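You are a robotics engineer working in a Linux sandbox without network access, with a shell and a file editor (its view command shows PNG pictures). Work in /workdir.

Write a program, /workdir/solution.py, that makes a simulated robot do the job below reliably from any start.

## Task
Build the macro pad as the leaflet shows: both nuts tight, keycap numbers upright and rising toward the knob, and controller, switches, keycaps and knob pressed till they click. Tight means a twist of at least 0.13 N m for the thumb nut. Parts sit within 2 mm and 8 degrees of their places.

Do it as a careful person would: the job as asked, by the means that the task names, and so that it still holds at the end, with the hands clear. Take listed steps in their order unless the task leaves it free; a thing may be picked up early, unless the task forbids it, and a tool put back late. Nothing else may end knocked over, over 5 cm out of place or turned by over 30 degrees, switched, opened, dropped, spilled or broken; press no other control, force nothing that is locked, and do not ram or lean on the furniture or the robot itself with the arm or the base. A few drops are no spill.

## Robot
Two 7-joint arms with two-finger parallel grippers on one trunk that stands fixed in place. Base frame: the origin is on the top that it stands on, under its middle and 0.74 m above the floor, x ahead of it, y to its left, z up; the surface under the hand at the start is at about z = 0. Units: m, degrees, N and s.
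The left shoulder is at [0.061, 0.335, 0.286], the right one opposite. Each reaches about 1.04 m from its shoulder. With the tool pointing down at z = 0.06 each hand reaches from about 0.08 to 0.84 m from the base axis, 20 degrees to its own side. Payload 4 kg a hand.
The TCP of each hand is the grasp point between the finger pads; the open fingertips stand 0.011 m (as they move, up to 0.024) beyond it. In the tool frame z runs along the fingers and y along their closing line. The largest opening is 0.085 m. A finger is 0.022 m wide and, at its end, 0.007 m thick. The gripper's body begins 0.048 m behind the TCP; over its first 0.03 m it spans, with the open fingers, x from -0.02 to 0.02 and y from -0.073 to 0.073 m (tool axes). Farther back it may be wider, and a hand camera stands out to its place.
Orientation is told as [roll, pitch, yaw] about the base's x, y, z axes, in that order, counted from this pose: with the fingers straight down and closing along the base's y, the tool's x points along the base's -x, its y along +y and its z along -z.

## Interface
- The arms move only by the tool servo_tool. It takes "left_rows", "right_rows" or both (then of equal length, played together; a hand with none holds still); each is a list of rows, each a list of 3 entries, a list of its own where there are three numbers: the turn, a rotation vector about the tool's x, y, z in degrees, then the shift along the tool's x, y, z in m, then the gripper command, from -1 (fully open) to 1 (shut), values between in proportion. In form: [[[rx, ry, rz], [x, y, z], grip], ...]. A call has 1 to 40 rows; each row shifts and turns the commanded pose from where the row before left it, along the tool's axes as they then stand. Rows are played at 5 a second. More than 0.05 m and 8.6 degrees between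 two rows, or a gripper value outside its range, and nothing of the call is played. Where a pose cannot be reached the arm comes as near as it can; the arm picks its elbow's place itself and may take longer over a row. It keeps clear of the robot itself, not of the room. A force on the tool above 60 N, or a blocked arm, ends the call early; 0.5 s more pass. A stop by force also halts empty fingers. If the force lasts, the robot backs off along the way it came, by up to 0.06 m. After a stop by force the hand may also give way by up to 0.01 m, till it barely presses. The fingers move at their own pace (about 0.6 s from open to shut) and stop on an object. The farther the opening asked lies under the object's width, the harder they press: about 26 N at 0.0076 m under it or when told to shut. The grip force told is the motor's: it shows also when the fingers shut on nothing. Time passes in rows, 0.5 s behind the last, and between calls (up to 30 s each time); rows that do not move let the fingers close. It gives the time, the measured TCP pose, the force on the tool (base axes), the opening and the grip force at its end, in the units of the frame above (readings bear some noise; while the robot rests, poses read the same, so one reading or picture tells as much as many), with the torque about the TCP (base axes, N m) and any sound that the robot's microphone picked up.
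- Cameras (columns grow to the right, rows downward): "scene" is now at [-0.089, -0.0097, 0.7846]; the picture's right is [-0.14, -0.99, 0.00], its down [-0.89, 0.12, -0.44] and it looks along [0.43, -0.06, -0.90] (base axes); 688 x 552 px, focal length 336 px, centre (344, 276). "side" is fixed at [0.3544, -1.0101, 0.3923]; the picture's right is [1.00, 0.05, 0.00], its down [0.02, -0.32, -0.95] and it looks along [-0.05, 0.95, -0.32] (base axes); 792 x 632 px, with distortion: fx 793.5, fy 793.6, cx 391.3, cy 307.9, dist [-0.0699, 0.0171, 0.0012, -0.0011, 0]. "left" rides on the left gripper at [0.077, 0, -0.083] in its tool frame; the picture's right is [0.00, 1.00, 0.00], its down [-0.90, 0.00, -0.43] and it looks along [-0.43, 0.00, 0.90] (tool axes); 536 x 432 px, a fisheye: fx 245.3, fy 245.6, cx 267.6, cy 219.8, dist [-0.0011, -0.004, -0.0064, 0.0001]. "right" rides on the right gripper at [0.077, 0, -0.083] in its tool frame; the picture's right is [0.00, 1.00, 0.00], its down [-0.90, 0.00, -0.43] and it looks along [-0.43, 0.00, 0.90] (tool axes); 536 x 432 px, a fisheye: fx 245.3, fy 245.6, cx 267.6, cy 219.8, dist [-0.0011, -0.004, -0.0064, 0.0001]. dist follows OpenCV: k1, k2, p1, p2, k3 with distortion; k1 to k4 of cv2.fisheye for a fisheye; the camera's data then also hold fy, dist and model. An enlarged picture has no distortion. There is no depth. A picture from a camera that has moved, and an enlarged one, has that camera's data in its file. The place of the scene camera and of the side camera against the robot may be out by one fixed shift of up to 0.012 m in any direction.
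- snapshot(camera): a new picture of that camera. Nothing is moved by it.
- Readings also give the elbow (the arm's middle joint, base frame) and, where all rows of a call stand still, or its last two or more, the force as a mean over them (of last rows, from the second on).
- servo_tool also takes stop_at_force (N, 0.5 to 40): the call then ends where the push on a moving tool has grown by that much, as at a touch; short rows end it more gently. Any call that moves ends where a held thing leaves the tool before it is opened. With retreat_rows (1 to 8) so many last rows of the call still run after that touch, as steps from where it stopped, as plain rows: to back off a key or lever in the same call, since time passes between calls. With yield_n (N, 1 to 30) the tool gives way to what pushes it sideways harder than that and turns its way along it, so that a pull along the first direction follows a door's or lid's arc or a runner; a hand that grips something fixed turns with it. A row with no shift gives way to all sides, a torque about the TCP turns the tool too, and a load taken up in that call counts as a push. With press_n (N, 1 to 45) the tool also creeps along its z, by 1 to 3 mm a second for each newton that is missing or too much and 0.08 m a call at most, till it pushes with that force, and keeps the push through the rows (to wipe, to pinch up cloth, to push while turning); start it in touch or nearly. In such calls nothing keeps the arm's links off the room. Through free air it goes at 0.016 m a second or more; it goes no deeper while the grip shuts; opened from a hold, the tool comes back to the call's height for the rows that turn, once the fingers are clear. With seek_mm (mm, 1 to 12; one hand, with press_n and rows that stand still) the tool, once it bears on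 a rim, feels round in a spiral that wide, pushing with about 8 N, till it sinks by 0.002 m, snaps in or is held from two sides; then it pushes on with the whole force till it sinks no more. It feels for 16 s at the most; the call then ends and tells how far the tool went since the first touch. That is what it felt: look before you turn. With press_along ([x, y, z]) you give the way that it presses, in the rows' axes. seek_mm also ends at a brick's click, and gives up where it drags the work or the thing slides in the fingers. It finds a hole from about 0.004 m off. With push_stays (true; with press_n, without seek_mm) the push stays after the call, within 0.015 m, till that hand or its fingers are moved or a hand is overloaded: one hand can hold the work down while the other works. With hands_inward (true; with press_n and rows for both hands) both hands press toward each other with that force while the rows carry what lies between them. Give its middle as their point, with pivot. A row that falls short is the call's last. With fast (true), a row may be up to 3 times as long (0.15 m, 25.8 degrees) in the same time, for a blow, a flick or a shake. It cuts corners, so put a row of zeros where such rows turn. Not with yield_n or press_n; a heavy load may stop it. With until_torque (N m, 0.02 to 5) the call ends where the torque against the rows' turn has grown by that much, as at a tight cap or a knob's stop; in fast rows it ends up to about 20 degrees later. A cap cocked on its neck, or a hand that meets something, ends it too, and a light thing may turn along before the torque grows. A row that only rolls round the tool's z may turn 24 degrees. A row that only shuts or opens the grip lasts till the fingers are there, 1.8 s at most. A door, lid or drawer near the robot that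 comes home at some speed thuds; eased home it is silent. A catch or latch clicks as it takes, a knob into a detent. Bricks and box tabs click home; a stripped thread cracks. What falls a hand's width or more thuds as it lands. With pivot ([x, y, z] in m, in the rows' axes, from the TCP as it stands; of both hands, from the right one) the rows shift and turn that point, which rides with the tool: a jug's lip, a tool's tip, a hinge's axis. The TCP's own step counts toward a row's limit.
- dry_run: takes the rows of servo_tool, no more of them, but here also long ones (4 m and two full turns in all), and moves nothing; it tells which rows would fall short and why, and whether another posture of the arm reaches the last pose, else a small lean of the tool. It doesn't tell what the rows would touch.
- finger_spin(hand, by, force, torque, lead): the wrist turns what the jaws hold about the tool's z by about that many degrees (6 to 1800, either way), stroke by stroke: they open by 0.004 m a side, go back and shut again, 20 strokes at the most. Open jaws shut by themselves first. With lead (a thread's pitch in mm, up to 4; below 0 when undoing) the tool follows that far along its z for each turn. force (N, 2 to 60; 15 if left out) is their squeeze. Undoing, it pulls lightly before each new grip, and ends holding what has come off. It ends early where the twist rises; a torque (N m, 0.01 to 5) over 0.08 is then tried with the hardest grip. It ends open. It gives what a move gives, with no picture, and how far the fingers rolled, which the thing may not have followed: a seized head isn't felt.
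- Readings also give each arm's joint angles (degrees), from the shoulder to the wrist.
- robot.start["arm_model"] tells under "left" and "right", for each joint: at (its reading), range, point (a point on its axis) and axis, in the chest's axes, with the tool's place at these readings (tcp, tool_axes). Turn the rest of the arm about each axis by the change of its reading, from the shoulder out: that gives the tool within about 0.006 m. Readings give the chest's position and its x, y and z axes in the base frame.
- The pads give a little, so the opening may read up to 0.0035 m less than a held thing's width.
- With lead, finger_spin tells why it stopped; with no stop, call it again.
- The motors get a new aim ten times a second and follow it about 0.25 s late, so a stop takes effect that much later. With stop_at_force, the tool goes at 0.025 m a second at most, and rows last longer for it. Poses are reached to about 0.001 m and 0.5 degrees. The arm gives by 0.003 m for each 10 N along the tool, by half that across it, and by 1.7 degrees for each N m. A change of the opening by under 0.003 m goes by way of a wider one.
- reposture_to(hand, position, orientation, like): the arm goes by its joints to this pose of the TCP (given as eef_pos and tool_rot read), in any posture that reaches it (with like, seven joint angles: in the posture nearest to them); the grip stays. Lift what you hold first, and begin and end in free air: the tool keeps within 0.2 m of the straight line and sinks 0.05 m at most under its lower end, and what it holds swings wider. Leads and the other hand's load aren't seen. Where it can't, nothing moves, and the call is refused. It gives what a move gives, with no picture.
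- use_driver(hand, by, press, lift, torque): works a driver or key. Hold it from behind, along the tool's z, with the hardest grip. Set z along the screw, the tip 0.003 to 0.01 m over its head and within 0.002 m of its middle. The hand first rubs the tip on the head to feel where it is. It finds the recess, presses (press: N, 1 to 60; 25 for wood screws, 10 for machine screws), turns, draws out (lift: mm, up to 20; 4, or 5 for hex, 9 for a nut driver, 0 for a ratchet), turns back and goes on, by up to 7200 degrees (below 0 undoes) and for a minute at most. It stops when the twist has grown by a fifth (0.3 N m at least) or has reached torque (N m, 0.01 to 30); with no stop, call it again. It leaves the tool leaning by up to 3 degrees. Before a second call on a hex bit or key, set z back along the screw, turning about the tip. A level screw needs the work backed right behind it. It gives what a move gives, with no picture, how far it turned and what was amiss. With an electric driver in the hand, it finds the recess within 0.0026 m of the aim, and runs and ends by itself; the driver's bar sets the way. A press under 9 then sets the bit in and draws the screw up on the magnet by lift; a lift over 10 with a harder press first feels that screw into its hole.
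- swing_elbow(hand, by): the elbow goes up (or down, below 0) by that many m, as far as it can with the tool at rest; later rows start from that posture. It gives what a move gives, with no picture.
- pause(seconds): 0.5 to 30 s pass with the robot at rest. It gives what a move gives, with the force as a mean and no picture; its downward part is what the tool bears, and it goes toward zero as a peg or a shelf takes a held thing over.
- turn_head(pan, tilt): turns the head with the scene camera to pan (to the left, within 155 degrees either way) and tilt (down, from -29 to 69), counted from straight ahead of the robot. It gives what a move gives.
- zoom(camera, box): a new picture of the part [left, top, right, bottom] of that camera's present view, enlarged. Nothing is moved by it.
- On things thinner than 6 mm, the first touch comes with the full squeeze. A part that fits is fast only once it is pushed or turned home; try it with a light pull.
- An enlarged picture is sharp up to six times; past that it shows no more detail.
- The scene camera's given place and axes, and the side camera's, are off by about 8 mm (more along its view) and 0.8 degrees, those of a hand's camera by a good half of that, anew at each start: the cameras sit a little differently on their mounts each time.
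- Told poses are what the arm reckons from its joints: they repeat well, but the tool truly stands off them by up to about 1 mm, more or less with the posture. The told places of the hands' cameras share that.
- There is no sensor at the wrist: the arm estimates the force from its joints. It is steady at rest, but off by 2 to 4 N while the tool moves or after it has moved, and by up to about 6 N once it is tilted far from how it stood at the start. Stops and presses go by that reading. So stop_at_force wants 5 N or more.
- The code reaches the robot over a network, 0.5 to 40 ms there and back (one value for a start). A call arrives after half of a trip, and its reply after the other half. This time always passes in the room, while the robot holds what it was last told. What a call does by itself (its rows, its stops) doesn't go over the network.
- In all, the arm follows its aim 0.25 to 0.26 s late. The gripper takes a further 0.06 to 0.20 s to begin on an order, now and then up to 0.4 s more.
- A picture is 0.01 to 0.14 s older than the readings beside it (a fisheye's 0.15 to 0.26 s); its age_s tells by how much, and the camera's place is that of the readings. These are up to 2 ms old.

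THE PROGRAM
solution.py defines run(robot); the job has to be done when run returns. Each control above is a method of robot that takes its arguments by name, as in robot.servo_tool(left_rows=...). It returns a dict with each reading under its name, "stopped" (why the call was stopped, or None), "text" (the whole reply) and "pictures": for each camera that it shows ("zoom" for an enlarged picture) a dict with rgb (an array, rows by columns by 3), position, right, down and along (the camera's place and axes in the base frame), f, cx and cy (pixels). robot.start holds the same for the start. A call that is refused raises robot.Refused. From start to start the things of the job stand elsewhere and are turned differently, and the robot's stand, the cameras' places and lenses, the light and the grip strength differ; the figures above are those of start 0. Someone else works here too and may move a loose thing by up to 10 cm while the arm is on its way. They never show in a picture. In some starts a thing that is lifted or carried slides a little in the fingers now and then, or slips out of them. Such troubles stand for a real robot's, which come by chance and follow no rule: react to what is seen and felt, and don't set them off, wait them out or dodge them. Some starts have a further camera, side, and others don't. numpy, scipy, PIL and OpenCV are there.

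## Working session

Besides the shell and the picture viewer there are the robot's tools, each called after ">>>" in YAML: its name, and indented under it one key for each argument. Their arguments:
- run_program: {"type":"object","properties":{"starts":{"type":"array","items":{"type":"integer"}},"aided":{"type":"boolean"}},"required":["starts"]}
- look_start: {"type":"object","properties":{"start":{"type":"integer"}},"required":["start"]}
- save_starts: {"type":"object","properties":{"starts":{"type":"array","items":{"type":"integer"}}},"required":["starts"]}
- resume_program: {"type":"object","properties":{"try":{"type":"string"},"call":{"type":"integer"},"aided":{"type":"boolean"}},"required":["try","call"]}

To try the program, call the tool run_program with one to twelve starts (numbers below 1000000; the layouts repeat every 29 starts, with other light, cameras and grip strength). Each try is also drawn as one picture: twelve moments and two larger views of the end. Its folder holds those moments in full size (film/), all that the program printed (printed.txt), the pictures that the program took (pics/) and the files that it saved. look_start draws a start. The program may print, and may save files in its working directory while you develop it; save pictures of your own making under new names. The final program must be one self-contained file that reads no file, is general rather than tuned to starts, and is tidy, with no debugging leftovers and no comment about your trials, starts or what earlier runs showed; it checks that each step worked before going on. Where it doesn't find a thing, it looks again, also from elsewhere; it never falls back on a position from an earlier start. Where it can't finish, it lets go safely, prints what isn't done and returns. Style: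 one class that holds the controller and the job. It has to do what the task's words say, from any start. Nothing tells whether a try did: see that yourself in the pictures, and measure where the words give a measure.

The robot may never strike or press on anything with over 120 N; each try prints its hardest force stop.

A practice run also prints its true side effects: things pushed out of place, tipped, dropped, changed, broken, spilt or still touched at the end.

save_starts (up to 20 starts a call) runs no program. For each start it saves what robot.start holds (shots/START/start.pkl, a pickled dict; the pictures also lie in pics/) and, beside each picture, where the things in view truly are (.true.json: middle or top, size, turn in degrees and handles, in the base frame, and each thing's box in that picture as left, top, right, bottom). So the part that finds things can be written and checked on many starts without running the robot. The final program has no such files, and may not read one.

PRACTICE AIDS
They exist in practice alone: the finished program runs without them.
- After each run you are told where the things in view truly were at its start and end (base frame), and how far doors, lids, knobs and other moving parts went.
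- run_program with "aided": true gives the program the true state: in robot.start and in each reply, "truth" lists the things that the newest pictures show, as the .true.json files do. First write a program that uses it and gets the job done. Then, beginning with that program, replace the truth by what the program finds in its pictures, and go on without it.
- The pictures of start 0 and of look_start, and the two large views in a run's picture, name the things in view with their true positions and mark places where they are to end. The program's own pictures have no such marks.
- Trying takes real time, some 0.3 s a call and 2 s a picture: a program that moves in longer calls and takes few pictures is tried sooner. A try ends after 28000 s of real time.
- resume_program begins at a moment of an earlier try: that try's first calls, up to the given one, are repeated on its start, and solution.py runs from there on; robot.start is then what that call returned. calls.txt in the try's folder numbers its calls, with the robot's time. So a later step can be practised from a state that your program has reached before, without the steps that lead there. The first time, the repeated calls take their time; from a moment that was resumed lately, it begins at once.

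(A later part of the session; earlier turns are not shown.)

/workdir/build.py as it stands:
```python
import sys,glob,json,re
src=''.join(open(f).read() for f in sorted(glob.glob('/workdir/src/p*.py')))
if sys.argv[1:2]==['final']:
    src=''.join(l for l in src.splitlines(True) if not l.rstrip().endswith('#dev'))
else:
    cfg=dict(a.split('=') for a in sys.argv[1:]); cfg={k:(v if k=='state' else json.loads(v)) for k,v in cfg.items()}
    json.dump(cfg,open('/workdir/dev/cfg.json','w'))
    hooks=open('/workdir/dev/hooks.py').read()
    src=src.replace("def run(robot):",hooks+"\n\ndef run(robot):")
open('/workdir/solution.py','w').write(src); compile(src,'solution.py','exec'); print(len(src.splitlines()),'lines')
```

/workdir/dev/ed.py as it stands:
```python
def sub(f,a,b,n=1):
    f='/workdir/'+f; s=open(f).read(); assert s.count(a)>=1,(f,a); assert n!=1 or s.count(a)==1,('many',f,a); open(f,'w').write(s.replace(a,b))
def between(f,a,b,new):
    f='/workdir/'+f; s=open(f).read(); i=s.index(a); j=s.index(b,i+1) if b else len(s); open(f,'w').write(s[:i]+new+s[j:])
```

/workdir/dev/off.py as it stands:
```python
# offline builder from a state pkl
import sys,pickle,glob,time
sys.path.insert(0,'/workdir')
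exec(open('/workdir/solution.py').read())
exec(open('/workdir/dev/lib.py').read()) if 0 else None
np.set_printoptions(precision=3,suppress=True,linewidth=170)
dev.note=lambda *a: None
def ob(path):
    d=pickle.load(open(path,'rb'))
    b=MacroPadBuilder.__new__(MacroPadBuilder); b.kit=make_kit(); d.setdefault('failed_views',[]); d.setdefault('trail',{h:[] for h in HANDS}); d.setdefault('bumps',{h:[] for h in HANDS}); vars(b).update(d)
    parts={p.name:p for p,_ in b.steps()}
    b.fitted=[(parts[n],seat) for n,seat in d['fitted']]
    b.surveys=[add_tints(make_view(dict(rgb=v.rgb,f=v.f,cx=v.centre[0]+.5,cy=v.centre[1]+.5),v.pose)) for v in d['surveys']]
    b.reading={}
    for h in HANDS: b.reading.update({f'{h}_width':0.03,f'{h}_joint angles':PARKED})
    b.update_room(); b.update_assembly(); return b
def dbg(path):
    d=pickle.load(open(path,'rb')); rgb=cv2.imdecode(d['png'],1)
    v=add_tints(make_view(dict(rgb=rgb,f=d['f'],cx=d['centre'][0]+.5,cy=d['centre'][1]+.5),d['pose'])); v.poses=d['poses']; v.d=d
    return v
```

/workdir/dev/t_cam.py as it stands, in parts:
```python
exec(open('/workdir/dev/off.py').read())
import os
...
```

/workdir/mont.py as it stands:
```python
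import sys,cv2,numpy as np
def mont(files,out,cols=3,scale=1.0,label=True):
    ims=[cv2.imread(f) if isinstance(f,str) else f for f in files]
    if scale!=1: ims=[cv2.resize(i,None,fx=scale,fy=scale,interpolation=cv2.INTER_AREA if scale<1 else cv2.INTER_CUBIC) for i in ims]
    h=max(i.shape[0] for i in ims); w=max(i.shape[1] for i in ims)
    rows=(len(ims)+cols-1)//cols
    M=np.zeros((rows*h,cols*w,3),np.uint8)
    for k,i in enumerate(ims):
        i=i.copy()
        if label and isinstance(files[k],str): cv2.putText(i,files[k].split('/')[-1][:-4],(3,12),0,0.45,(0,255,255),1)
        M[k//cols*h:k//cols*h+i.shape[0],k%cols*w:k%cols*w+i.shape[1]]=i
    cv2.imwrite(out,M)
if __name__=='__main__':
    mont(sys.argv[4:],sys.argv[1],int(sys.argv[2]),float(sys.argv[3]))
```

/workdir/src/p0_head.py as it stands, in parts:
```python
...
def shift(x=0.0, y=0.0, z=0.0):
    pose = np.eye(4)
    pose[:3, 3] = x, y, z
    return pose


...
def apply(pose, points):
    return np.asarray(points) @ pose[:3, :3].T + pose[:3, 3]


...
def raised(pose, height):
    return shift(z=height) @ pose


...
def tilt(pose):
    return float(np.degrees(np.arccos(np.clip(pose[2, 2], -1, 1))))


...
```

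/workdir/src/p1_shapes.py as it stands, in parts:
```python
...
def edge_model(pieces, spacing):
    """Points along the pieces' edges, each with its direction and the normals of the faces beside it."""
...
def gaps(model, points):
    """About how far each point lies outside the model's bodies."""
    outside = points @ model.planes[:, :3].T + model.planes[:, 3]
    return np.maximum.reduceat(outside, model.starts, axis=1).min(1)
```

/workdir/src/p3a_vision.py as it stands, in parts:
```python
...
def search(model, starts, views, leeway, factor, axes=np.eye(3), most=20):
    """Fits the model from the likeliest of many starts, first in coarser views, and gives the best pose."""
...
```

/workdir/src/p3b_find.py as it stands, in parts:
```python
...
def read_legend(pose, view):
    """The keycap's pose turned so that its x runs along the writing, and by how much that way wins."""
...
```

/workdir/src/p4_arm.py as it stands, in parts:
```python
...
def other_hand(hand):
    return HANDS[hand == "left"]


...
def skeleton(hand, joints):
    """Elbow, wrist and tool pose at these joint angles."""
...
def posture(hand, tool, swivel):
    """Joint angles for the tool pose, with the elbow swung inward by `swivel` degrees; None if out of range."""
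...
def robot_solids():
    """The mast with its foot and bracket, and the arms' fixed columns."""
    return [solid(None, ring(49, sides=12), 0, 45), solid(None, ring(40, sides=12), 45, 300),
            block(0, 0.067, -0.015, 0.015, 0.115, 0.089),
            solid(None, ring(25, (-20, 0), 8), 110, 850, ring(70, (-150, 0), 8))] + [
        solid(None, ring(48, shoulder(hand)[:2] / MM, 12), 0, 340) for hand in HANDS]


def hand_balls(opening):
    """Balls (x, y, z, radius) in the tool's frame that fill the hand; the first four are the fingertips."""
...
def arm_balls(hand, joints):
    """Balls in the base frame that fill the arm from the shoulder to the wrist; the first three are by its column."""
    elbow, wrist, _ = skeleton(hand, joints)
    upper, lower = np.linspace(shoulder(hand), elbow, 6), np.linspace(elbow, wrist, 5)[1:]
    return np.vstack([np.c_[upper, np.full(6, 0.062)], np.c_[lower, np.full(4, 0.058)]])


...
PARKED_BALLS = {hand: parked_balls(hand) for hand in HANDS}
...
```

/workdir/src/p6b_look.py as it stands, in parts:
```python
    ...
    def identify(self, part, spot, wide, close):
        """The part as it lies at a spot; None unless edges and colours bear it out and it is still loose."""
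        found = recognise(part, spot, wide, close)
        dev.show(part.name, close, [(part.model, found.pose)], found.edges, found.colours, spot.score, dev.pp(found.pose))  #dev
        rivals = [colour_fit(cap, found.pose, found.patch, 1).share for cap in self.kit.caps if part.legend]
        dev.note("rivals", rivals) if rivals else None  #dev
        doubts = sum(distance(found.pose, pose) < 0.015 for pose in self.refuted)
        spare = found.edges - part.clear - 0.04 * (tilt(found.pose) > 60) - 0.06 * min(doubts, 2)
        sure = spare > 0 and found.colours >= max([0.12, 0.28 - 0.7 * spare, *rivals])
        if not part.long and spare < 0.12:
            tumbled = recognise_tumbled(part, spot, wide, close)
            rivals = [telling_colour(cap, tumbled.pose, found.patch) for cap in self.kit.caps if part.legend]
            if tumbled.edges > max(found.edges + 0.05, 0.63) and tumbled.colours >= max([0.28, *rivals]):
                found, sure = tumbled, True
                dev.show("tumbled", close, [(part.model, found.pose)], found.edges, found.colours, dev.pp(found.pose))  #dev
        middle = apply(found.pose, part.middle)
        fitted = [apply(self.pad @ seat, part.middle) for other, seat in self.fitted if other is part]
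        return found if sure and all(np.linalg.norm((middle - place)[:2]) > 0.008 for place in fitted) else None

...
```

```bash
cd /workdir; cat > /tmp/a.py <<'E'
exec(open('/workdir/dev/off.py').read())
import re
R=edge_model(robot_solids(),1000)
parts={'mast':edge_model(robot_solids()[:4],1000),'colL':edge_model(robot_solids()[4:5],1000),'colR':edge_model(robot_solids()[5:6],1000)}
rows=[]
for f in sorted(glob.glob('runs/03[789]_*/log.txt')+glob.glob('runs/041_*/log.txt')):
    L=open(f).read().split('\n')
    for i,l in enumerate(L):
        m=re.search(r' grasp (left|right) \w+ .* ([\d.]+) \[([-\d ]+)\]',l)
        if not m: continue
        hand,gap,q=m[1],float(m[2]),np.array(m[3].split(),float)
        bad=''
        for k in L[i+1:i+14]:
            if ' shut ' in k or ' grasp ' in k: break
            if 'out of reach' in k: bad+='O'
            if 'no path' in k: bad+='P'
        T=skeleton(hand,q)[2]
        if gap>0.02 and not bad: continue
        # bottom of the column
        B=T@shift(z=(T[2,3]-0.035)/-T[2,2]); B=raised(B,-0.025)
        qs=[posture(hand,B,s) for s in (0,15,-15,30,-30,50)]; qs=[x for x in qs if x is not None]
        if not qs: continue
        qb=min(qs,key=lambda x:np.abs(x-q).max())
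        hb=hand_balls(0.027); hb[:,:3]=apply(B,hb[:,:3]); ab=arm_balls(hand,qb)[3:]
        o=PARKED_BALLS[other_hand(hand)]
        t={}
        for n,b in(('hand',hb),('arm',ab)):
            t[n+'-other']=np.min((np.linalg.norm(b[:,None,:3]-o[:,:3],axis=2)-o[:,3]).min(1)-b[:,3])
            for k,m_ in parts.items(): t[n+'-'+k]=np.min(gaps(m_,b[:,:3])-b[:,3])
        k=sorted(t,key=t.get)
        if t[k[0]]<0.02 or bad: rows.append((k[0],t[k[0]],k[1],t[k[1]],gap,bad,f[5:17],l.split()[0],hand,q))
for r in sorted(rows,key=lambda r:(r[0],r[1])): print('%s %.3f | %s %.3f | gap %.3f'%r[:5],*r[5:])
E
OMP_NUM_THREADS=1 python3 /tmp/a.py | cut -c1-170
```

```text
arm-mast -0.014 | hand-mast 0.064 | gap 0.016  038_start95/ c1164 right [ 90.  33.  27. 126.  75. -25. -60.]
arm-mast -0.013 | hand-mast 0.016 | gap 0.005  038_start62/ c858 right [  83.   41.  -23.  107.   49.   63. -151.]
arm-mast -0.010 | hand-mast 0.015 | gap 0.002  041_start149 c741 right [  82.   40.  -23.  108.   50.   62. -150.]
arm-mast -0.008 | hand-mast 0.019 | gap 0.006  037_start62/ c904 right [  82.   40.  -23.  107.   49.   62. -150.]
arm-mast -0.008 | hand-mast 0.018 | gap 0.007  037_start118 c728 left [  90.   37.    0.  112.   26.   57. -154.]
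arm-mast -0.004 | hand-mast 0.084 | gap 0.017  038_start95/ c943 right [ 89.  37.  25. 117.  82. -19. -78.]
arm-mast -0.003 | hand-mast 0.084 | gap 0.016  039_start8/l c715 right [ 89.  37.  25. 117.  81. -19. -78.]
arm-mast -0.000 | hand-mast 0.022 | gap 0.008  041_start147 c615 left [  89.   36.    0.  112.   26.   57. -154.]
arm-mast 0.011 | hand-mast 0.054 | gap 0.008  037_start118 c586 right [  75.   48.  -42.  101.   64.   72. -146.]
arm-mast 0.011 | hand-mast 0.054 | gap 0.008  041_start147 c456 right [  75.   48.  -42.  101.   64.   72. -146.]
arm-mast 0.014 | hand-mast 0.017 | gap 0.008  038_start92/ c1114 right [ 86.  29.  -0. 121.  45.  25.  82.]
arm-mast 0.016 | hand-mast 0.020 | gap 0.018  038_start117 c1316 right [ 84.  30.  -0. 120.  28.  44.  40.]
arm-mast 0.016 | hand-mast 0.061 | gap 0.009  038_start118 c1164 right [  76.   48.  -41.  100.   65.   73. -147.]
arm-mast 0.017 | hand-mast 0.019 | gap 0.014  038_start118 c236 right [ 85.  30.  -0. 117.  22.  41.  52.]
arm-mast 0.045 | hand-mast 0.048 | gap 0.022 P 038_start116 c2433 left [ -46.  -80. -129.   44.   -8.  104. -124.]
arm-other -0.000 | hand-colR 0.005 | gap 0.004 P 039_start9/l c106 left [ 81.  51.   0.  68.  -0.  61. 135.]
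arm-other -0.000 | arm-colR 0.009 | gap 0.004  039_start9/l c120 left [ 64.  55. -37.  69.  33.  66. 159.]
arm-other 0.001 | hand-colR 0.006 | gap 0.003 P 039_start9/l c113 left [ 81.  51.   0.  69.   0.  61. 157.]
arm-other 0.003 | arm-colL 0.018 | gap 0.003  038_start116 c1097 right [96. 49. -0. 82. 30. 67. 48.]
arm-other 0.005 | arm-colL 0.017 | gap 0.020  037_start62/ c481 right [ 72.  71. -32.  30.  17.  66.  39.]
arm-other 0.005 | arm-colL 0.017 | gap 0.020  038_start62/ c510 right [ 72.  71. -32.  30.  17.  66.  39.]
arm-other 0.005 | arm-colL 0.014 | gap 0.002  041_start164 c436 right [  75.   72.  -31.   25.   26.   86. -105.]
arm-other 0.006 | arm-colR 0.016 | gap 0.008  039_start8/l c280 left [ 85.  46.   0.  82.  18.  48. 104.]
arm-other 0.007 | arm-colR 0.017 | gap 0.009  041_start146 c1015 left [  81.   49.    0.   72.    0.   59. -152.]
arm-other 0.011 | hand-colR 0.014 | gap 0.016  039_start61/ c1133 left [ 80.  50.   0.  69.  -0.  61. -14.]
arm-other 0.011 | arm-colL 0.020 | gap 0.009  037_start62/ c1414 right [ 79.  60.  -0.  48.  -0.  72. -26.]
arm-other 0.012 | hand-colR 0.016 | gap 0.017  038_start119 c1788 left [ 80.  50.   0.  70.  -0.  60. -14.]
arm-other 0.012 | hand-colR 0.019 | gap 0.017  037_start119 c1307 left [ 80.  50.   0.  70.  -0.  61. -14.]
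arm-other 0.012 | arm-colL 0.023 | gap 0.013  038_start99/ c865 right [  80.   66.   -0.   38.   14.   90. -136.]
arm-other 0.012 | arm-colR 0.024 | gap 0.012  039_start15/ c983 left [  81.   48.    0.   75.    0.   57. -120.]
arm-other 0.015 | arm-colR 0.022 | gap 0.018  037_start92/ c157 left [  76.   75.  -31.   17.   30.   90. -161.]
arm-other 0.016 | arm-colL 0.030 | gap 0.008  039_start58/ c577 right [  90.   44.   -0.   86.   22.   58. -123.]
arm-other 0.016 | hand-colL 0.018 | gap 0.013  038_start64/ c491 right [ 79.  52.  -0.  66.  -0.  63. -18.]
arm-other 0.017 | hand-colL 0.019 | gap 0.013  037_start64/ c408 right [ 79.  52.  -0.  67.  -0.  62. -18.]
arm-other 0.017 | arm-colR 0.025 | gap 0.016  041_start150 c280 left [ 76.  75. -31.  16.  30.  91.  43.]
arm-other 0.017 | hand-colL 0.024 | gap 0.014  037_start74/ c61 right [79. 51. -0. 67.  0. 62.  1.]
arm-other 0.018 | hand-colL 0.025 | gap 0.015  038_start74/ c66 right [79. 51. -0. 68. -0. 61.  1.]
arm-other 0.018 | hand-colL 0.019 | gap 0.013  041_start151 c472 right [ 79.  51.  -0.  68.   0.  61. -18.]
hand-colL -0.026 | arm-mast 0.043 | gap 0.015  037_start62/ c1469 right [ 76.  46.  -0. 122.  17. -44.  -4.]
hand-colL -0.011 | arm-colL 0.101 | gap 0.009 O 039_start9/l c1055 left [-112.   41.  -23.  129.    5.   58.  160.]
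hand-colL -0.004 | arm-other 0.025 | gap 0.004 P 038_start133 c674 right [ 77.  42. -22.  93.  32.  36. 142.]
hand-colL -0.004 | arm-other 0.025 | gap 0.004 P 038_start133 c1085 right [ 77.  42. -22.  93.  32.  36. 142.]
hand-colL -0.004 | arm-other 0.025 | gap 0.004 P 039_start17/ c553 right [ 77.  42. -22.  93.  32.  36. 142.]
hand-colL 0.001 | arm-other 0.009 | gap 0.009  037_start106 c437 right [ 79.  69.  -0.  28. -10.  82. -94.]
hand-colL 0.004 | hand-other 0.084 | gap 0.019  038_start105 c1134 right [ 69.  41.  -0. 100. -52.  31.  98.]
hand-colL 0.005 | hand-mast 0.036 | gap 0.009  038_start133 c1091 right [ 72.  40.  -0. 124.  52. -33. -19.]
hand-colL 0.005 | hand-mast 0.036 | gap 0.011  039_start17/ c559 right [ 72.  40.  -0. 124.  52. -33. -19.]
hand-colL 0.006 | arm-other 0.053 | gap 0.004 P 039_start71/ c509 right [77. 44. -0. 84. -9. 44. 43.]
hand-colL 0.006 | hand-other 0.070 | gap 0.009  037_start62/ c793 right [ 75.  43.  -0.  86. -12.  45.  61.]
hand-colL 0.006 | hand-other 0.070 | gap 0.009  038_start62/ c791 right [ 75.  43.  -0.  86. -12.  45.  61.]
hand-colL 0.006 | hand-other 0.070 | gap 0.010  041_start149 c654 right [ 75.  43.  -0.  86. -12.  45.  61.]
hand-colL 0.007 | hand-other 0.081 | gap 0.017  039_start61/ c722 right [ 66.  50.  -0.  79. -36.  58. 113.]
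hand-colL 0.007 | arm-other 0.038 | gap 0.015 OOO 037_start62/ c1485 right [  76.   50.   -0.   72.  -12.   46. -139.]
hand-colL 0.008 | arm-mast 0.016 | gap 0.013  038_start99/ c667 right [ 59.  42. -47. 112.  70.  32. -63.]
hand-colL 0.010 | arm-mast 0.025 | gap 0.019  038_start99/ c786 right [ 95.  42.  22. 103. -62.  13.  51.]
hand-colL 0.010 | arm-other 0.033 | gap 0.008 P 038_start133 c679 right [  84.   41.   -0.   92.  -11.   34. -146.]
hand-colL 0.011 | arm-mast 0.018 | gap 0.002 P 038_start116 c1144 right [  92.   64.  -33.   54.   45.   97. -156.]
hand-colL 0.012 | arm-mast 0.088 | gap 0.019  037_start105 c1003 right [ 68.  41.  -0. 100. -52.  31.  99.]
hand-colL 0.016 | arm-colR 0.088 | gap 0.020  039_start18/ c847 right [ 68.  41.  -0. 101. -53.  31.  99.]
hand-colL 0.016 | arm-other 0.017 | gap 0.002 P 038_start116 c1137 right [ 91.  64. -34.  55.  45.  97.  24.]
hand-colL 0.016 | arm-colL 0.109 | gap 0.007  039_start9/l c1069 left [-136.   48.  -42.  123.   23.   69.  150.]
hand-colR -0.007 | hand-other 0.083 | gap 0.015  037_start105 c1696 left [ 62.  46.   0.  98. -65.  46. 129.]
hand-colR -0.007 | hand-other 0.083 | gap 0.015  038_start105 c1816 left [ 62.  46.   0.  98. -65.  46. 129.]
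hand-colR -0.007 | hand-other 0.083 | gap 0.015  039_start18/ c1314 left [ 62.  46.   0.  98. -65.  46. 129.]
hand-colR -0.005 | arm-other 0.022 | gap 0.003 OOOO 039_start72/ c777 left [ 78.  72.   0.  22.  -6.  99. 156.]
hand-colR -0.002 | arm-other 0.022 | gap 0.005 OOOO 039_start72/ c759 left [ 78.  72.   0.  22.  -6.  98. -24.]
hand-colR -0.000 | arm-colR 0.118 | gap 0.003 OOO 038_start119 c1553 right [ -50.   47.   21.  130.  -28.   65. -166.]
hand-colR 0.001 | arm-other 0.023 | gap 0.002 OOOO 041_start159 c878 left [ 78.  72.   0.  23.  -5.  98. 156.]
hand-colR 0.003 | hand-other 0.086 | gap 0.017  038_start105 c1832 left [ 63.  44.   0. 105. -75.  40. 132.]
hand-colR 0.004 | arm-mast 0.026 | gap 0.014 OOOOO 038_start95/ c443 left [ 77.  72.   0.  23. -12.  94. -52.]
hand-colR 0.007 | arm-other 0.049 | gap 0.013  038_start117 c1815 left [78. 43.  0. 85. -7. 43. 36.]
hand-colR 0.008 | arm-other 0.023 | gap 0.003 P 041_start159 c871 left [ 78.  67.   0.  33.  -4.  89. -24.]
hand-colR 0.012 | arm-other 0.042 | gap 0.017  039_start17/ c988 left [77. 49.  0. 71.  1. 59. 76.]
hand-colR 0.013 | arm-other 0.038 | gap 0.018 OOOOO 038_start95/ c425 left [ 75.  58.   0.  54. -16.  67. -89.]
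hand-colR 0.013 | arm-other 0.038 | gap 0.017 OOOOO 038_start95/ c512 left [ 75.  58.   0.  54. -16.  67. -89.]
hand-colR 0.016 | arm-other 0.042 | gap 0.019  038_start95/ c530 left [  75.   53.    0.   66.  -16.   55. -109.]
hand-colR 0.019 | arm-other 0.042 | gap 0.014  038_start133 c1312 left [77. 50.  0. 71.  2. 60. 74.]
hand-colR 0.019 | arm-mast 0.029 | gap 0.020  038_start99/ c1398 left [ 92.  39.   0.  94.   0.  47. -16.]
hand-colR 0.023 | arm-other 0.044 | gap 0.021 OOOOO 038_start95/ c407 left [ 75.  64.   0.  40. -14.  80. -69.]
hand-colR 0.023 | arm-other 0.044 | gap 0.021 OOOOO 038_start95/ c494 left [ 75.  64.   0.  40. -14.  80. -69.]
hand-mast -0.004 | arm-mast 0.013 | gap 0.008  039_start61/ c511 right [  87.   31.   -0.  112.   -0.   38. -150.]
hand-mast -0.001 | arm-colR 0.092 | gap 0.020  039_start17/ c1262 right [ 32.  42. -23. 116. -24.  52. 144.]
hand-mast -0.001 | arm-colL 0.119 | gap 0.013  039_start69/ c577 left [ 12.  55. -38. 114. -11.  58. 139.]
hand-mast 0.001 | arm-mast 0.006 | gap 0.004  037_start105 c1432 right [ 90.  31.  -0. 110.   0.  39.  22.]
hand-mast 0.002 | arm-mast 0.017 | gap 0.008  037_start119 c541 right [ 87.  31.  -0. 111.   0.  38.  30.]
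hand-mast 0.002 | arm-mast 0.017 | gap 0.008  038_start119 c576 right [ 87.  31.  -0. 111.   0.  38.  29.]
hand-mast 0.003 | arm-mast 0.016 | gap 0.007  041_start148 c545 right [ 88.  31.  -0. 110.   1.  39.  28.]
hand-mast 0.004 | arm-colR 0.073 | gap 0.019  037_start100 c1237 right [ 30.  33. -28. 130. -25.  35. 134.]
hand-mast 0.004 | arm-colR 0.073 | gap 0.019  041_start158 c1088 right [ 30.  33. -28. 130. -25.  35. 134.]
hand-mast 0.004 | arm-mast 0.030 | gap 0.013  038_start99/ c1359 left [ 82.  29.   0. 114.   0.  36. -10.]
hand-mast 0.006 | arm-mast 0.041 | gap 0.007  041_start164 c774 right [ 50.  26. -34. 128.  27.  33. -31.]
hand-mast 0.007 | arm-colR 0.077 | gap 0.010  037_start100 c1253 right [ 65.  28.  -0. 123. -23.  44. 146.]
hand-mast 0.011 | arm-mast 0.036 | gap 0.008  037_start106 c893 left [ 77.  26.   0. 120.  -0.  33.  30.]
hand-mast 0.012 | arm-mast 0.033 | gap 0.014  037_start119 c1362 left [ 81.  30.   0. 113.   0.  37.  24.]
hand-mast 0.012 | arm-mast 0.023 | gap 0.016  037_start118 c366 left [ 85.  31.   0. 112.   0.  38.  -1.]
hand-mast 0.012 | arm-mast 0.023 | gap 0.017  038_start118 c452 left [ 85.  31.   0. 112.   0.  38.  -1.]
hand-mast 0.012 | arm-mast 0.023 | gap 0.016  041_start147 c107 left [ 85.  31.   0. 112.  -0.  38. -24.]
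hand-mast 0.012 | arm-mast 0.036 | gap 0.016  041_start151 c1123 right [ 100.   26.   34.  129.  -27.   33. -154.]
hand-mast 0.012 | arm-mast 0.041 | gap 0.014  037_start116 c77 left [  76.   24.    0.  125.    0.   31. -138.]
hand-mast 0.013 | arm-mast 0.052 | gap 0.015  037_start64/ c1277 right [ 48.  26. -34. 129.  27.  32. -31.]
hand-mast 0.013 | arm-mast 0.052 | gap 0.015  038_start64/ c1321 right [ 48.  26. -34. 129.  27.  32. -31.]
hand-mast 0.013 | arm-mast 0.015 | gap 0.013  037_start92/ c824 left [  96.   47.    0.   87.   18.   73. -154.]
hand-mast 0.013 | arm-mast 0.020 | gap 0.014  041_start150 c615 left [  95.   47.    0.   87.   18.   73. -154.]
hand-mast 0.014 | arm-colR 0.075 | gap 0.019  039_start71/ c1105 right [ 35.  35. -26. 123. -16.  44. 136.]
hand-mast 0.016 | arm-mast 0.020 | gap 0.014  038_start92/ c1331 left [  95.   46.    0.   87.   17.   72. -154.]
hand-mast 0.017 | arm-mast 0.034 | gap 0.016  037_start119 c1346 left [ 80.  30.   0. 114.  -0.  37.  70.]
hand-mast 0.017 | arm-mast 0.034 | gap 0.016  039_start61/ c1171 left [ 80.  30.   0. 114.  -0.  37.  70.]
hand-mast 0.018 | arm-other 0.035 | gap 0.017  038_start92/ c1073 right [ 86.  49. -20.  85.  30.  79.  16.]
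hand-mast 0.018 | arm-mast 0.032 | gap 0.015  038_start119 c2488 left [ 83.  31.   0. 110.   1.  40.  23.]
hand-mast 0.019 | arm-mast 0.042 | gap 0.017  037_start116 c65 left [  76.   25.    0.  123.    2.   33. -141.]
hand-mast 0.020 | arm-other 0.035 | gap 0.016  037_start92/ c786 right [ 86.  49. -20.  85.  31.  79.  16.]
hand-mast 0.020 | arm-other 0.035 | gap 0.018  041_start150 c561 right [ 86.  49. -20.  85.  31.  79.  16.]
hand-mast 0.020 | arm-colL 0.071 | gap 0.017  037_start126 c794 left [ 53.  37.   0. 110. -29.  56. 148.]
hand-mast 0.020 | arm-colL 0.071 | gap 0.018  039_start10/ c598 left [ 53.  37.   0. 110. -29.  56. 148.]
```

```bash
cd /workdir; grep -h " legend " runs/03[789]_*/log.txt runs/041_*/log.txt | awk '{printf "%.1f\n",$5}' | sort | uniq -c; cat > /tmp/e.py <<'E'
exec(open('/workdir/dev/ed.py').read())
f='src/p6b_look.py'
sub(f,'''        if not part.long and spare < 0.12:
            tumbled''','''        legible = sure and part.legend and tilt(found.pose) < 45 and read_legend(found.pose, close)[1] > 0.35
        if not part.long and not legible and spare < 0.12:
            tumbled''')
E
python3 /tmp/e.py; python3 build.py; for r in 152:15 161:10 158:5 145:7 146:9; do s=${r%:*}; i=${r#*:}; echo "--- $s $i"; awk "/===== $i /,/===== $((i+1)) /" runs/041_start$s/log.txt | grep -v "rivals\|_pad \|via \[" | cut -c1-170 | cut -d' ' -f1,4- | head -48; done
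```

```text
    161 0.4
     76 0.5
     90 0.6
      1 0.7
      3 0.8
2107 lines
--- 152 15
c961 ===== 15 keycap F5
c965 965_keycapF5 0.768 0.637 0.664 [324.7 -329.1 0.0] yaw 10.7 tilt 0.3
c965 legend 0.373 [324.7 -329.1 0.0] yaw -79.3 tilt 0.3
c965 grasp left seat (-79 0) 0 0.688 0.143 1.185 0.046 [68 71 0 24 -0 85 11]
c970 970_close 0.682 [325.8 -328.0 1.0] yaw -79.1 tilt 0.1
c972 down None [0.22 -0.40 -0.07] (0.900 0.700 1.300)
c973 shut 0.017 43.100 (0.700 0.700 2.100)
c977 977_held 0.814 [0.31 -0.82 -0.08] [1.27 0.46 0.50] 0.017
c977 seating 1.228 0.002 0.052 [69 27 0 119 1 32 -141] 178.534
c980 980_held 0.743 [1.01 0.21 0.30] [-1.44 0.04 -0.32] 0.017
c984 984_held 0.815 [0.31 0.17 0.22] [1.61 -0.32 0.32] 0.017
c985 obstructed 0.012
c996 996_keycapF5 0.794 0.651 0.717 [339.7 -19.0 1.6] yaw 90.3 tilt 0.2
c996 legend 0.387 [339.7 -19.0 1.6] yaw 90.3 tilt 0.2
c996 grasp left seat (-270 0) 2 0.660 0.215 0.268 0.047 [51 34 0 104 0 42 -142]
c1000 1000_close 0.812 [339.9 -18.7 0.9] yaw 90.3 tilt 0.1
c1002 down None [0.24 -0.05 -0.01] (1.100 -2.500 3.300)
c1003 shut 0.017 42.800 (0.400 -1.600 2.800)
c1007 1007_held 0.925 [-0.07 0.11 0.24] [0.20 0.02 0.49] 0.017
c1007 seating 0.032 0.002 0.052 [69 27 0 119 0 34 -140] 179.481
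c1010 1010_held 0.798 [0.16 -0.94 -0.03] [0.88 -0.02 0.28] 0.017
c1014 1014_held 0.899 [-0.11 0.40 0.35] [0.23 0.04 -0.06] 0.017
c1015 obstructed 0.011
c1026 1026_keycapF5 0.820 0.654 0.727 [337.1 -22.7 1.7] yaw 90.7 tilt 0.1
c1026 legend 0.379 [337.1 -22.7 1.7] yaw 90.7 tilt 0.1
c1026 grasp left seat (-269 0) 0 0.688 0.001 0.229 0.047 [52 35 0 103 0 42 -143]
c1030 1030_close 0.817 [337.1 -22.7 0.7] yaw 90.7 tilt 0.1
c1032 down None [0.09 0.25 -0.31] (-0.600 0.000 0.500)
c1033 shut 0.018 42.500 (0.200 -1.000 1.200)
c1037 1037_held 0.832 [-0.30 -0.43 0.25] [1.50 0.32 0.24] 0.017
c1037 seating 0.169 0.002 0.051 [70 27 0 120 2 32 -142] 178.445
c1040 1040_held 0.783 [0.10 -0.32 -0.08] [0.04 0.16 -0.04] 0.017
c1044 1044_held 0.839 [0.17 0.24 0.01] [0.01 -0.14 -0.14] 0.017
c1047 set in None [-0.13 -0.20 2.24] (0.200 1.600 1.200)
c1049 1049_held 0.813 [0.03 -0.08 -0.11] [-0.04 -0.03 0.18] 0.017
c1049 off [0.04 -0.09 2.35] 0.149 0.085
c1058 TEXT servo_tool (heard: snap)
c1058 press 24 -0.678 (-0.300 4.500 19.900) 0.000 180.000
c1062 1062_seated 0.731 [0.1 -0.0 0.4] yaw 0.1 tilt 0.5
c1062 off [0.09 -0.03 0.38] 0.451 0.074
c1062 ===== 16 keycap F6
--- 161 10
c868 ===== 10 switch
c872 872_switch 0.207 -0.023 0.364 [271.6 -590.6 7.6] yaw -120.4 tilt 75.0
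c873 873_switch 0.225 -0.052 0.381 [287.3 -608.0 29.2] yaw -9.1 tilt 80.9
c874 874_switch 0.196 0.056 0.302 [286.1 -614.2 7.8] yaw 132.5 tilt 109.8
c878 878_switch 0.463 0.073 0.504 [417.1 -132.4 7.8] yaw 72.2 tilt 26.6
c878 no path [32 23 -1 116 1 40 -34] [95 63 -34 50 51 76 -96]
c878 no path [32 23 -1 116 1 40 -34] [94 64 -33 49 52 75 84]
c884 884_switch 0.642 0.487 0.688 [141.4 368.1 8.2] yaw 133.1 tilt 30.5
c884 grasp left move (223 45) 6 0.725 1.348 4.718 0.025 [-9 48 43 125 -24 68 -150]
c888 888_close 0.667 [142.6 368.4 7.9] yaw 132.3 tilt 31.1
c893 down None [0.08 0.09 -0.57] (-1.200 1.300 1.600)
c894 shut 0.015 44.000 (-1.300 1.800 1.200)
c899 899_held 0.672 [-0.54 0.02 -0.65] [-5.73 0.62 -0.36] 0.015
c910 910_switch 0.797 0.593 0.640 [303.4 66.2 8.9] yaw -33.3 tilt 31.2
c910 grasp right seat (57 31) 2 0.780 0.273 1.262 0.041 [60 28 -0 138 -5 -17 3]
c914 914_close 0.678 [304.9 66.1 10.0] yaw -33.2 tilt 31.2
c916 down None [0.22 0.50 0.57] (0.400 -0.300 0.000)
c917 shut 0.013 43.200 (-0.500 0.300 0.900)
c922 922_held 0.656 [-0.55 0.28 0.71] [-0.25 -1.35 0.39] 0.013
c922 seating 0.404 0.002 0.014 [80 45 -0 80 -2 55 89] 178.632
c926 926_held 0.671 [0.99 -0.67 0.50] [0.67 -0.10 -0.30] 0.013
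c930 930_held 0.684 [0.09 -0.13 0.15] [-2.72 -0.31 -0.67] 0.013
c936 set in None [0.69 0.33 2.02] (0.500 0.300 3.400)
c938 938_held 0.669 [0.34 -0.13 -0.05] [3.93 1.26 0.99] 0.013
c938 off [0.56 -0.58 2.09] 4.215 0.621
c944 TEXT servo_tool (heard: snap)
c944 press 24 -0.847 (0.900 -4.600 10.700) 0.000 180.000
c948 948_seated 0.631 [0.1 -0.0 0.8] yaw -1.0 tilt 0.5
c948 off [0.13 -0.00 0.77] 0.495 0.990
c948 ===== 11 keycap F1
--- 158 5
c453 ===== 5 switch
c457 457_switch 0.757 0.676 0.719 [322.8 174.6 8.5] yaw 153.4 tilt 32.1
c457 grasp left seat (243 32) 2 0.780 0.220 1.105 0.018 [-23 35 -26 124 -22 40 134]
c461 461_close 0.084 [316.1 177.9 6.6] yaw 157.0 tilt 32.1
c468 468_switch 0.740 0.687 0.798 [349.4 242.0 8.7] yaw 157.0 tilt 30.6
c468 grasp left seat (247 31) 2 0.780 0.213 0.615 0.041 [-32 36 -26 120 -16 45 134]
c472 472_close 0.744 [349.3 242.4 8.5] yaw 157.0 tilt 30.1
c477 down None [-0.27 0.28 -0.47] (2.600 0.000 -1.100)
c478 shut 0.013 25.200 (2.900 1.500 1.200)
c483 483_held 0.774 [0.31 -0.81 0.53] [0.10 -0.81 -0.07] 0.013
c483 seating 0.198 0.002 0.043 [58 26 0 120 -2 32 34] 178.383
c485 TEXT reposture_to (heard: thud)
c485 STOP reposture_to stopped (left hand): the held thing left the tool; the commanded pose is now the measured one (([0.30 0.09 0.10] [23.30 30 -10.90 116.40
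c492 492_seated 0.464 [0.8 -0.4 -2.1] yaw -0.3 tilt 1.2
c492 off [0.77 -0.36 -2.09] 1.150 0.277
c496 press 24 -6.232 (0.500 0.500 -1.000) 0.000 180.000
c497 press 32 -8.632 (0.100 0.000 -0.700) 0.000 180.000
c501 501_seated 0.284 [0.3 0.2 -0.1] yaw -1.4 tilt 1.0
c505 505_switch 0.749 0.664 0.762 [340.9 29.1 8.1] yaw -18.3 tilt 75.6
c505 grasp left move (-108 0) 6 0.783 0.334 3.380 0.021 [48 31 0 110 0 39 61]
c509 509_close 0.625 [340.8 27.6 9.1] yaw -18.0 tilt 75.6
c511 down None [-0.36 -0.04 -0.37] (0.600 0.900 -0.900)
c512 shut 0.016 26.000 (0.600 0.800 -0.900)
c516 516_held 0.664 [0.34 -0.33 -0.27] [-0.26 1.07 -0.82] 0.016
c528 528_switch 0.796 0.740 0.764 [312.4 -6.0 9.0] yaw -59.5 tilt 31.9
c528 grasp left seat (30 32) 2 0.780 0.277 1.063 0.016 [79 39 0 106 39 53 -138]
c532 532_close 0.731 [310.9 -6.5 9.1] yaw -59.7 tilt 31.3
c534 down None [-0.72 0.45 -0.18] (-1.400 -0.300 -1.000)
c535 shut 0.013 25.900 (-2.400 0.300 1.700)
c540 540_held 0.722 [-0.17 0.31 0.36] [1.75 -2.55 1.17] 0.013
c540 seating 0.065 0.003 0.041 [62 28 0 117 5 37 -157] 176.255
c544 544_held 0.840 [-0.08 -0.08 0.54] [-1.39 1.70 -0.96] 0.013
c548 548_held 0.829 [-0.12 0.05 0.35] [1.04 -0.51 0.41] 0.013
c551 set in None [0.14 0.33 2.70] (-0.100 0.000 -0.400)
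c553 553_held 0.819 [0.02 -0.20 -0.24] [-1.16 1.21 -0.44] 0.013
c553 off [0.24 -0.03 3.13] 1.742 0.278
c560 TEXT servo_tool (heard: snap)
c560 press 24 -1.130 (-1.400 3.800 14.000) 0.000 180.000
c564 564_seated 0.631 [0.3 -0.3 1.1] yaw -0.0 tilt 1.1
c564 off [0.26 -0.32 1.13] 1.090 0.034
c564 ===== 6 switch
--- 145 7
c579 ===== 7 switch
c583 583_switch 0.764 0.700 0.754 [217.4 117.2 8.2] yaw 47.7 tilt 30.9
c583 grasp right seat (138 31) 2 0.780 0.300 1.585 0.016 [47 38 -0 108 -47 45 128]
c587 587_close 0.107 [219.7 124.1 8.3] yaw 52.1 tilt 30.9
c594 594_switch 0.687 0.629 0.771 [195.6 167.6 7.7] yaw 34.4 tilt 109.8
c594 grasp right move (-56 -15) 4 0.585 1.534 4.907 0.024 [65 36 -0 102 -22 36 -103]
c598 598_close 0.761 [197.0 166.5 7.3] yaw 34.6 tilt 109.8
c600 down None [-0.24 -0.17 -0.04] (1.400 0.300 0.400)
c601 shut 0.016 43.500 (1.000 0.700 -0.100)
c606 606_held 0.708 [-0.69 0.33 -0.60] [-0.82 0.51 -0.98] 0.016
c618 618_switch 0.811 0.761 0.761 [426.8 5.7 8.0] yaw 29.7 tilt 31.6
c618 grasp right seat (120 32) 2 0.780 0.246 2.091 0.012 [20 43 -0 96 -40 54 128]
c622 622_close 0.712 [426.2 7.7 8.2] yaw 29.6 tilt 31.1
c624 down None [0.44 -0.60 -0.13] (1.100 -0.600 0.300)
c625 shut 0.015 43.300 (1.100 -0.300 2.300)
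c630 630_held 0.740 [-0.32 -0.26 -0.10] [8.94 -0.90 0.15] 0.015
c630 seating 1.671 0.004 0.025 [63 23 -0 129 -17 32 -157] 170.582
c633 633_held 0.711 [0.80 0.43 -0.02] [-0.51 -0.29 -0.22] 0.015
c637 637_held 0.713 [0.19 0.12 -0.26] [0.58 0.62 0.21] 0.015
c640 set in None [-0.41 0.01 3.89] (0.700 0.100 1.500)
c642 642_held 0.654 [0.08 -0.06 -0.09] [-0.57 0.42 -0.15] 0.015
c642 off [0.19 0.51 4.07] 0.713 0.268
c647 TEXT servo_tool (heard: snap)
c647 press 24 -1.423 (-0.700 -1.700 14.500) 0.000 180.000
c651 651_seated 0.569 [0.1 0.1 0.5] yaw -1.0 tilt 0.4
c651 off [0.13 0.14 0.47] 0.444 1.045
c651 ===== 8 switch
--- 146 9
c631 ===== 9 switch
c635 635_switch 0.829 0.727 0.747 [435.1 46.8 8.2] yaw -55.9 tilt 30.2
c635 grasp left seat (34 30) 2 0.780 0.668 1.169 0.040 [60 39 0 106 43 47 -128]
c639 639_close 0.712 [432.3 47.8 6.3] yaw -56.2 tilt 30.5
c641 down stopped in row 5 (left [0.06 -0.79 3.67] (-0.600 -1.800 2.600)
c648 648_switch 0.792 0.658 0.733 [435.1 46.3 8.1] yaw -56.0 tilt 30.6
c648 grasp left seat (-146 -31) 2 0.780 1.996 2.631 0.017 [61 39 0 106 44 47 52]
c652 652_close 0.770 [432.1 47.1 6.4] yaw -56.2 tilt 31.3
c657 down stopped in row 6 (left [-0.19 0.16 2.07] (-0.300 -2.100 0.600)
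c664 664_switch 0.790 0.776 0.756 [435.6 46.4 8.2] yaw -56.1 tilt 31.3
c664 grasp left seat (34 31) 2 0.780 3.217 3.845 0.040 [61 39 0 106 44 48 -129]
c668 668_close 0.716 [432.2 47.7 6.3] yaw -56.2 tilt 30.6
c672 down None [0.62 -0.84 1.64] (-0.100 -2.200 4.800)
c673 shut 0.015 44.700 (-1.200 -1.000 3.000)
c678 678_held 0.708 [0.16 0.17 0.44] [-5.84 0.54 0.69] 0.015
c678 seating 0.291 0.004 0.038 [61 32 0 110 9 36 16] 173.800
c682 682_held 0.695 [0.56 -1.00 0.11] [-0.14 -0.08 -0.38] 0.014
c686 686_held 0.703 [0.32 0.17 -0.08] [-0.18 0.39 -0.09] 0.014
c689 set in None [0.10 0.27 3.67] (-1.200 -1.800 3.400)
c691 691_held 0.622 [0.26 -0.33 -0.48] [0.32 0.32 0.03] 0.014
c691 off [0.32 0.09 4.08] 0.450 0.185
c696 TEXT servo_tool (heard: snap)
c696 press 24 -0.868 (-0.800 0.600 14.300) 0.000 180.000
c700 700_seated 0.538 [0.3 0.6 1.1] yaw -0.6 tilt 2.4
c700 off [0.35 0.65 1.11] 2.426 0.612
c700 ===== 10 switch
```

```bash
cd /workdir; sed -i 's/read_legend(found.pose, close)\[1\] > 0.35/read_legend(found.pose, close)[1] > 0.3/' src/p6b_look.py; awk "/===== 15 /,/===== 16 /" runs/041_start152/log.txt | grep "_pad\|obstr\|TEXT\|STOP" | cut -c1-250; sed -n '980,988p' runs/041_start152/calls.txt; grep -n "entry" src/p2_parts.py; grep -c obstructed runs/03[789]_*/log.txt runs/041_*/log.txt | grep -v ":0"; cd runs/041_start152/dbg; python3 /workdir/mont.py /tmp/o.png 3 0.9 984_pad.jpg 1014_pad.jpg 1044_pad.jpg
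```

```text
c984 t1395 r2062 984_pad 0.449 [-0.48 -0.24 -0.36] [187.3 -46.3 0.2] yaw 70.4 tilt 0.1
c985 t1396 r2064 obstructed 0.012
c1014 t1427 r2101 1014_pad 0.673 [0.85 2.64 0.18] [188.1 -43.7 0.4] yaw 70.5 tilt 0.1
c1015 t1428 r2103 obstructed 0.011
c1044 t1459 r2138 1044_pad 0.650 [0.16 0.09 0.39] [188.3 -43.6 0.7] yaw 70.5 tilt 0.1
c1058 t1478 r2157 TEXT servo_tool (heard: snap)
c1062 t1480 r2161 1062_pad 0.626 [0.66 -0.54 -0.01] [188.9 -44.1 0.7] yaw 70.4 tilt 0.1
980 1391.6 s zoom
981 1392.6 s servo_tool
982 1393.9 s servo_tool
983 1394.9 s pause
984 1394.9 s zoom
985 1396.5 s servo_tool
986 1397.5 s servo_tool
987 1399.0 s reposture_to
988 1400.1 s servo_tool
117:def make_part(name, model, colours, area, lies, likeness, sides, band, lowest, seats, entry, slack, top, **more):
122:    lowest: how low on it the fingertips may be. entry: how far above its seat it first meets it.
131:    usual = dict(long=False, round=False, legend=False, clicks=False, taper=0, clear=0.58, started=(entry - 1) * MM,
135:                  middle=(low + high) / 2, radius=np.linalg.norm(high - low) / 2, entry=entry * MM,
runs/041_start152/log.txt:2
```

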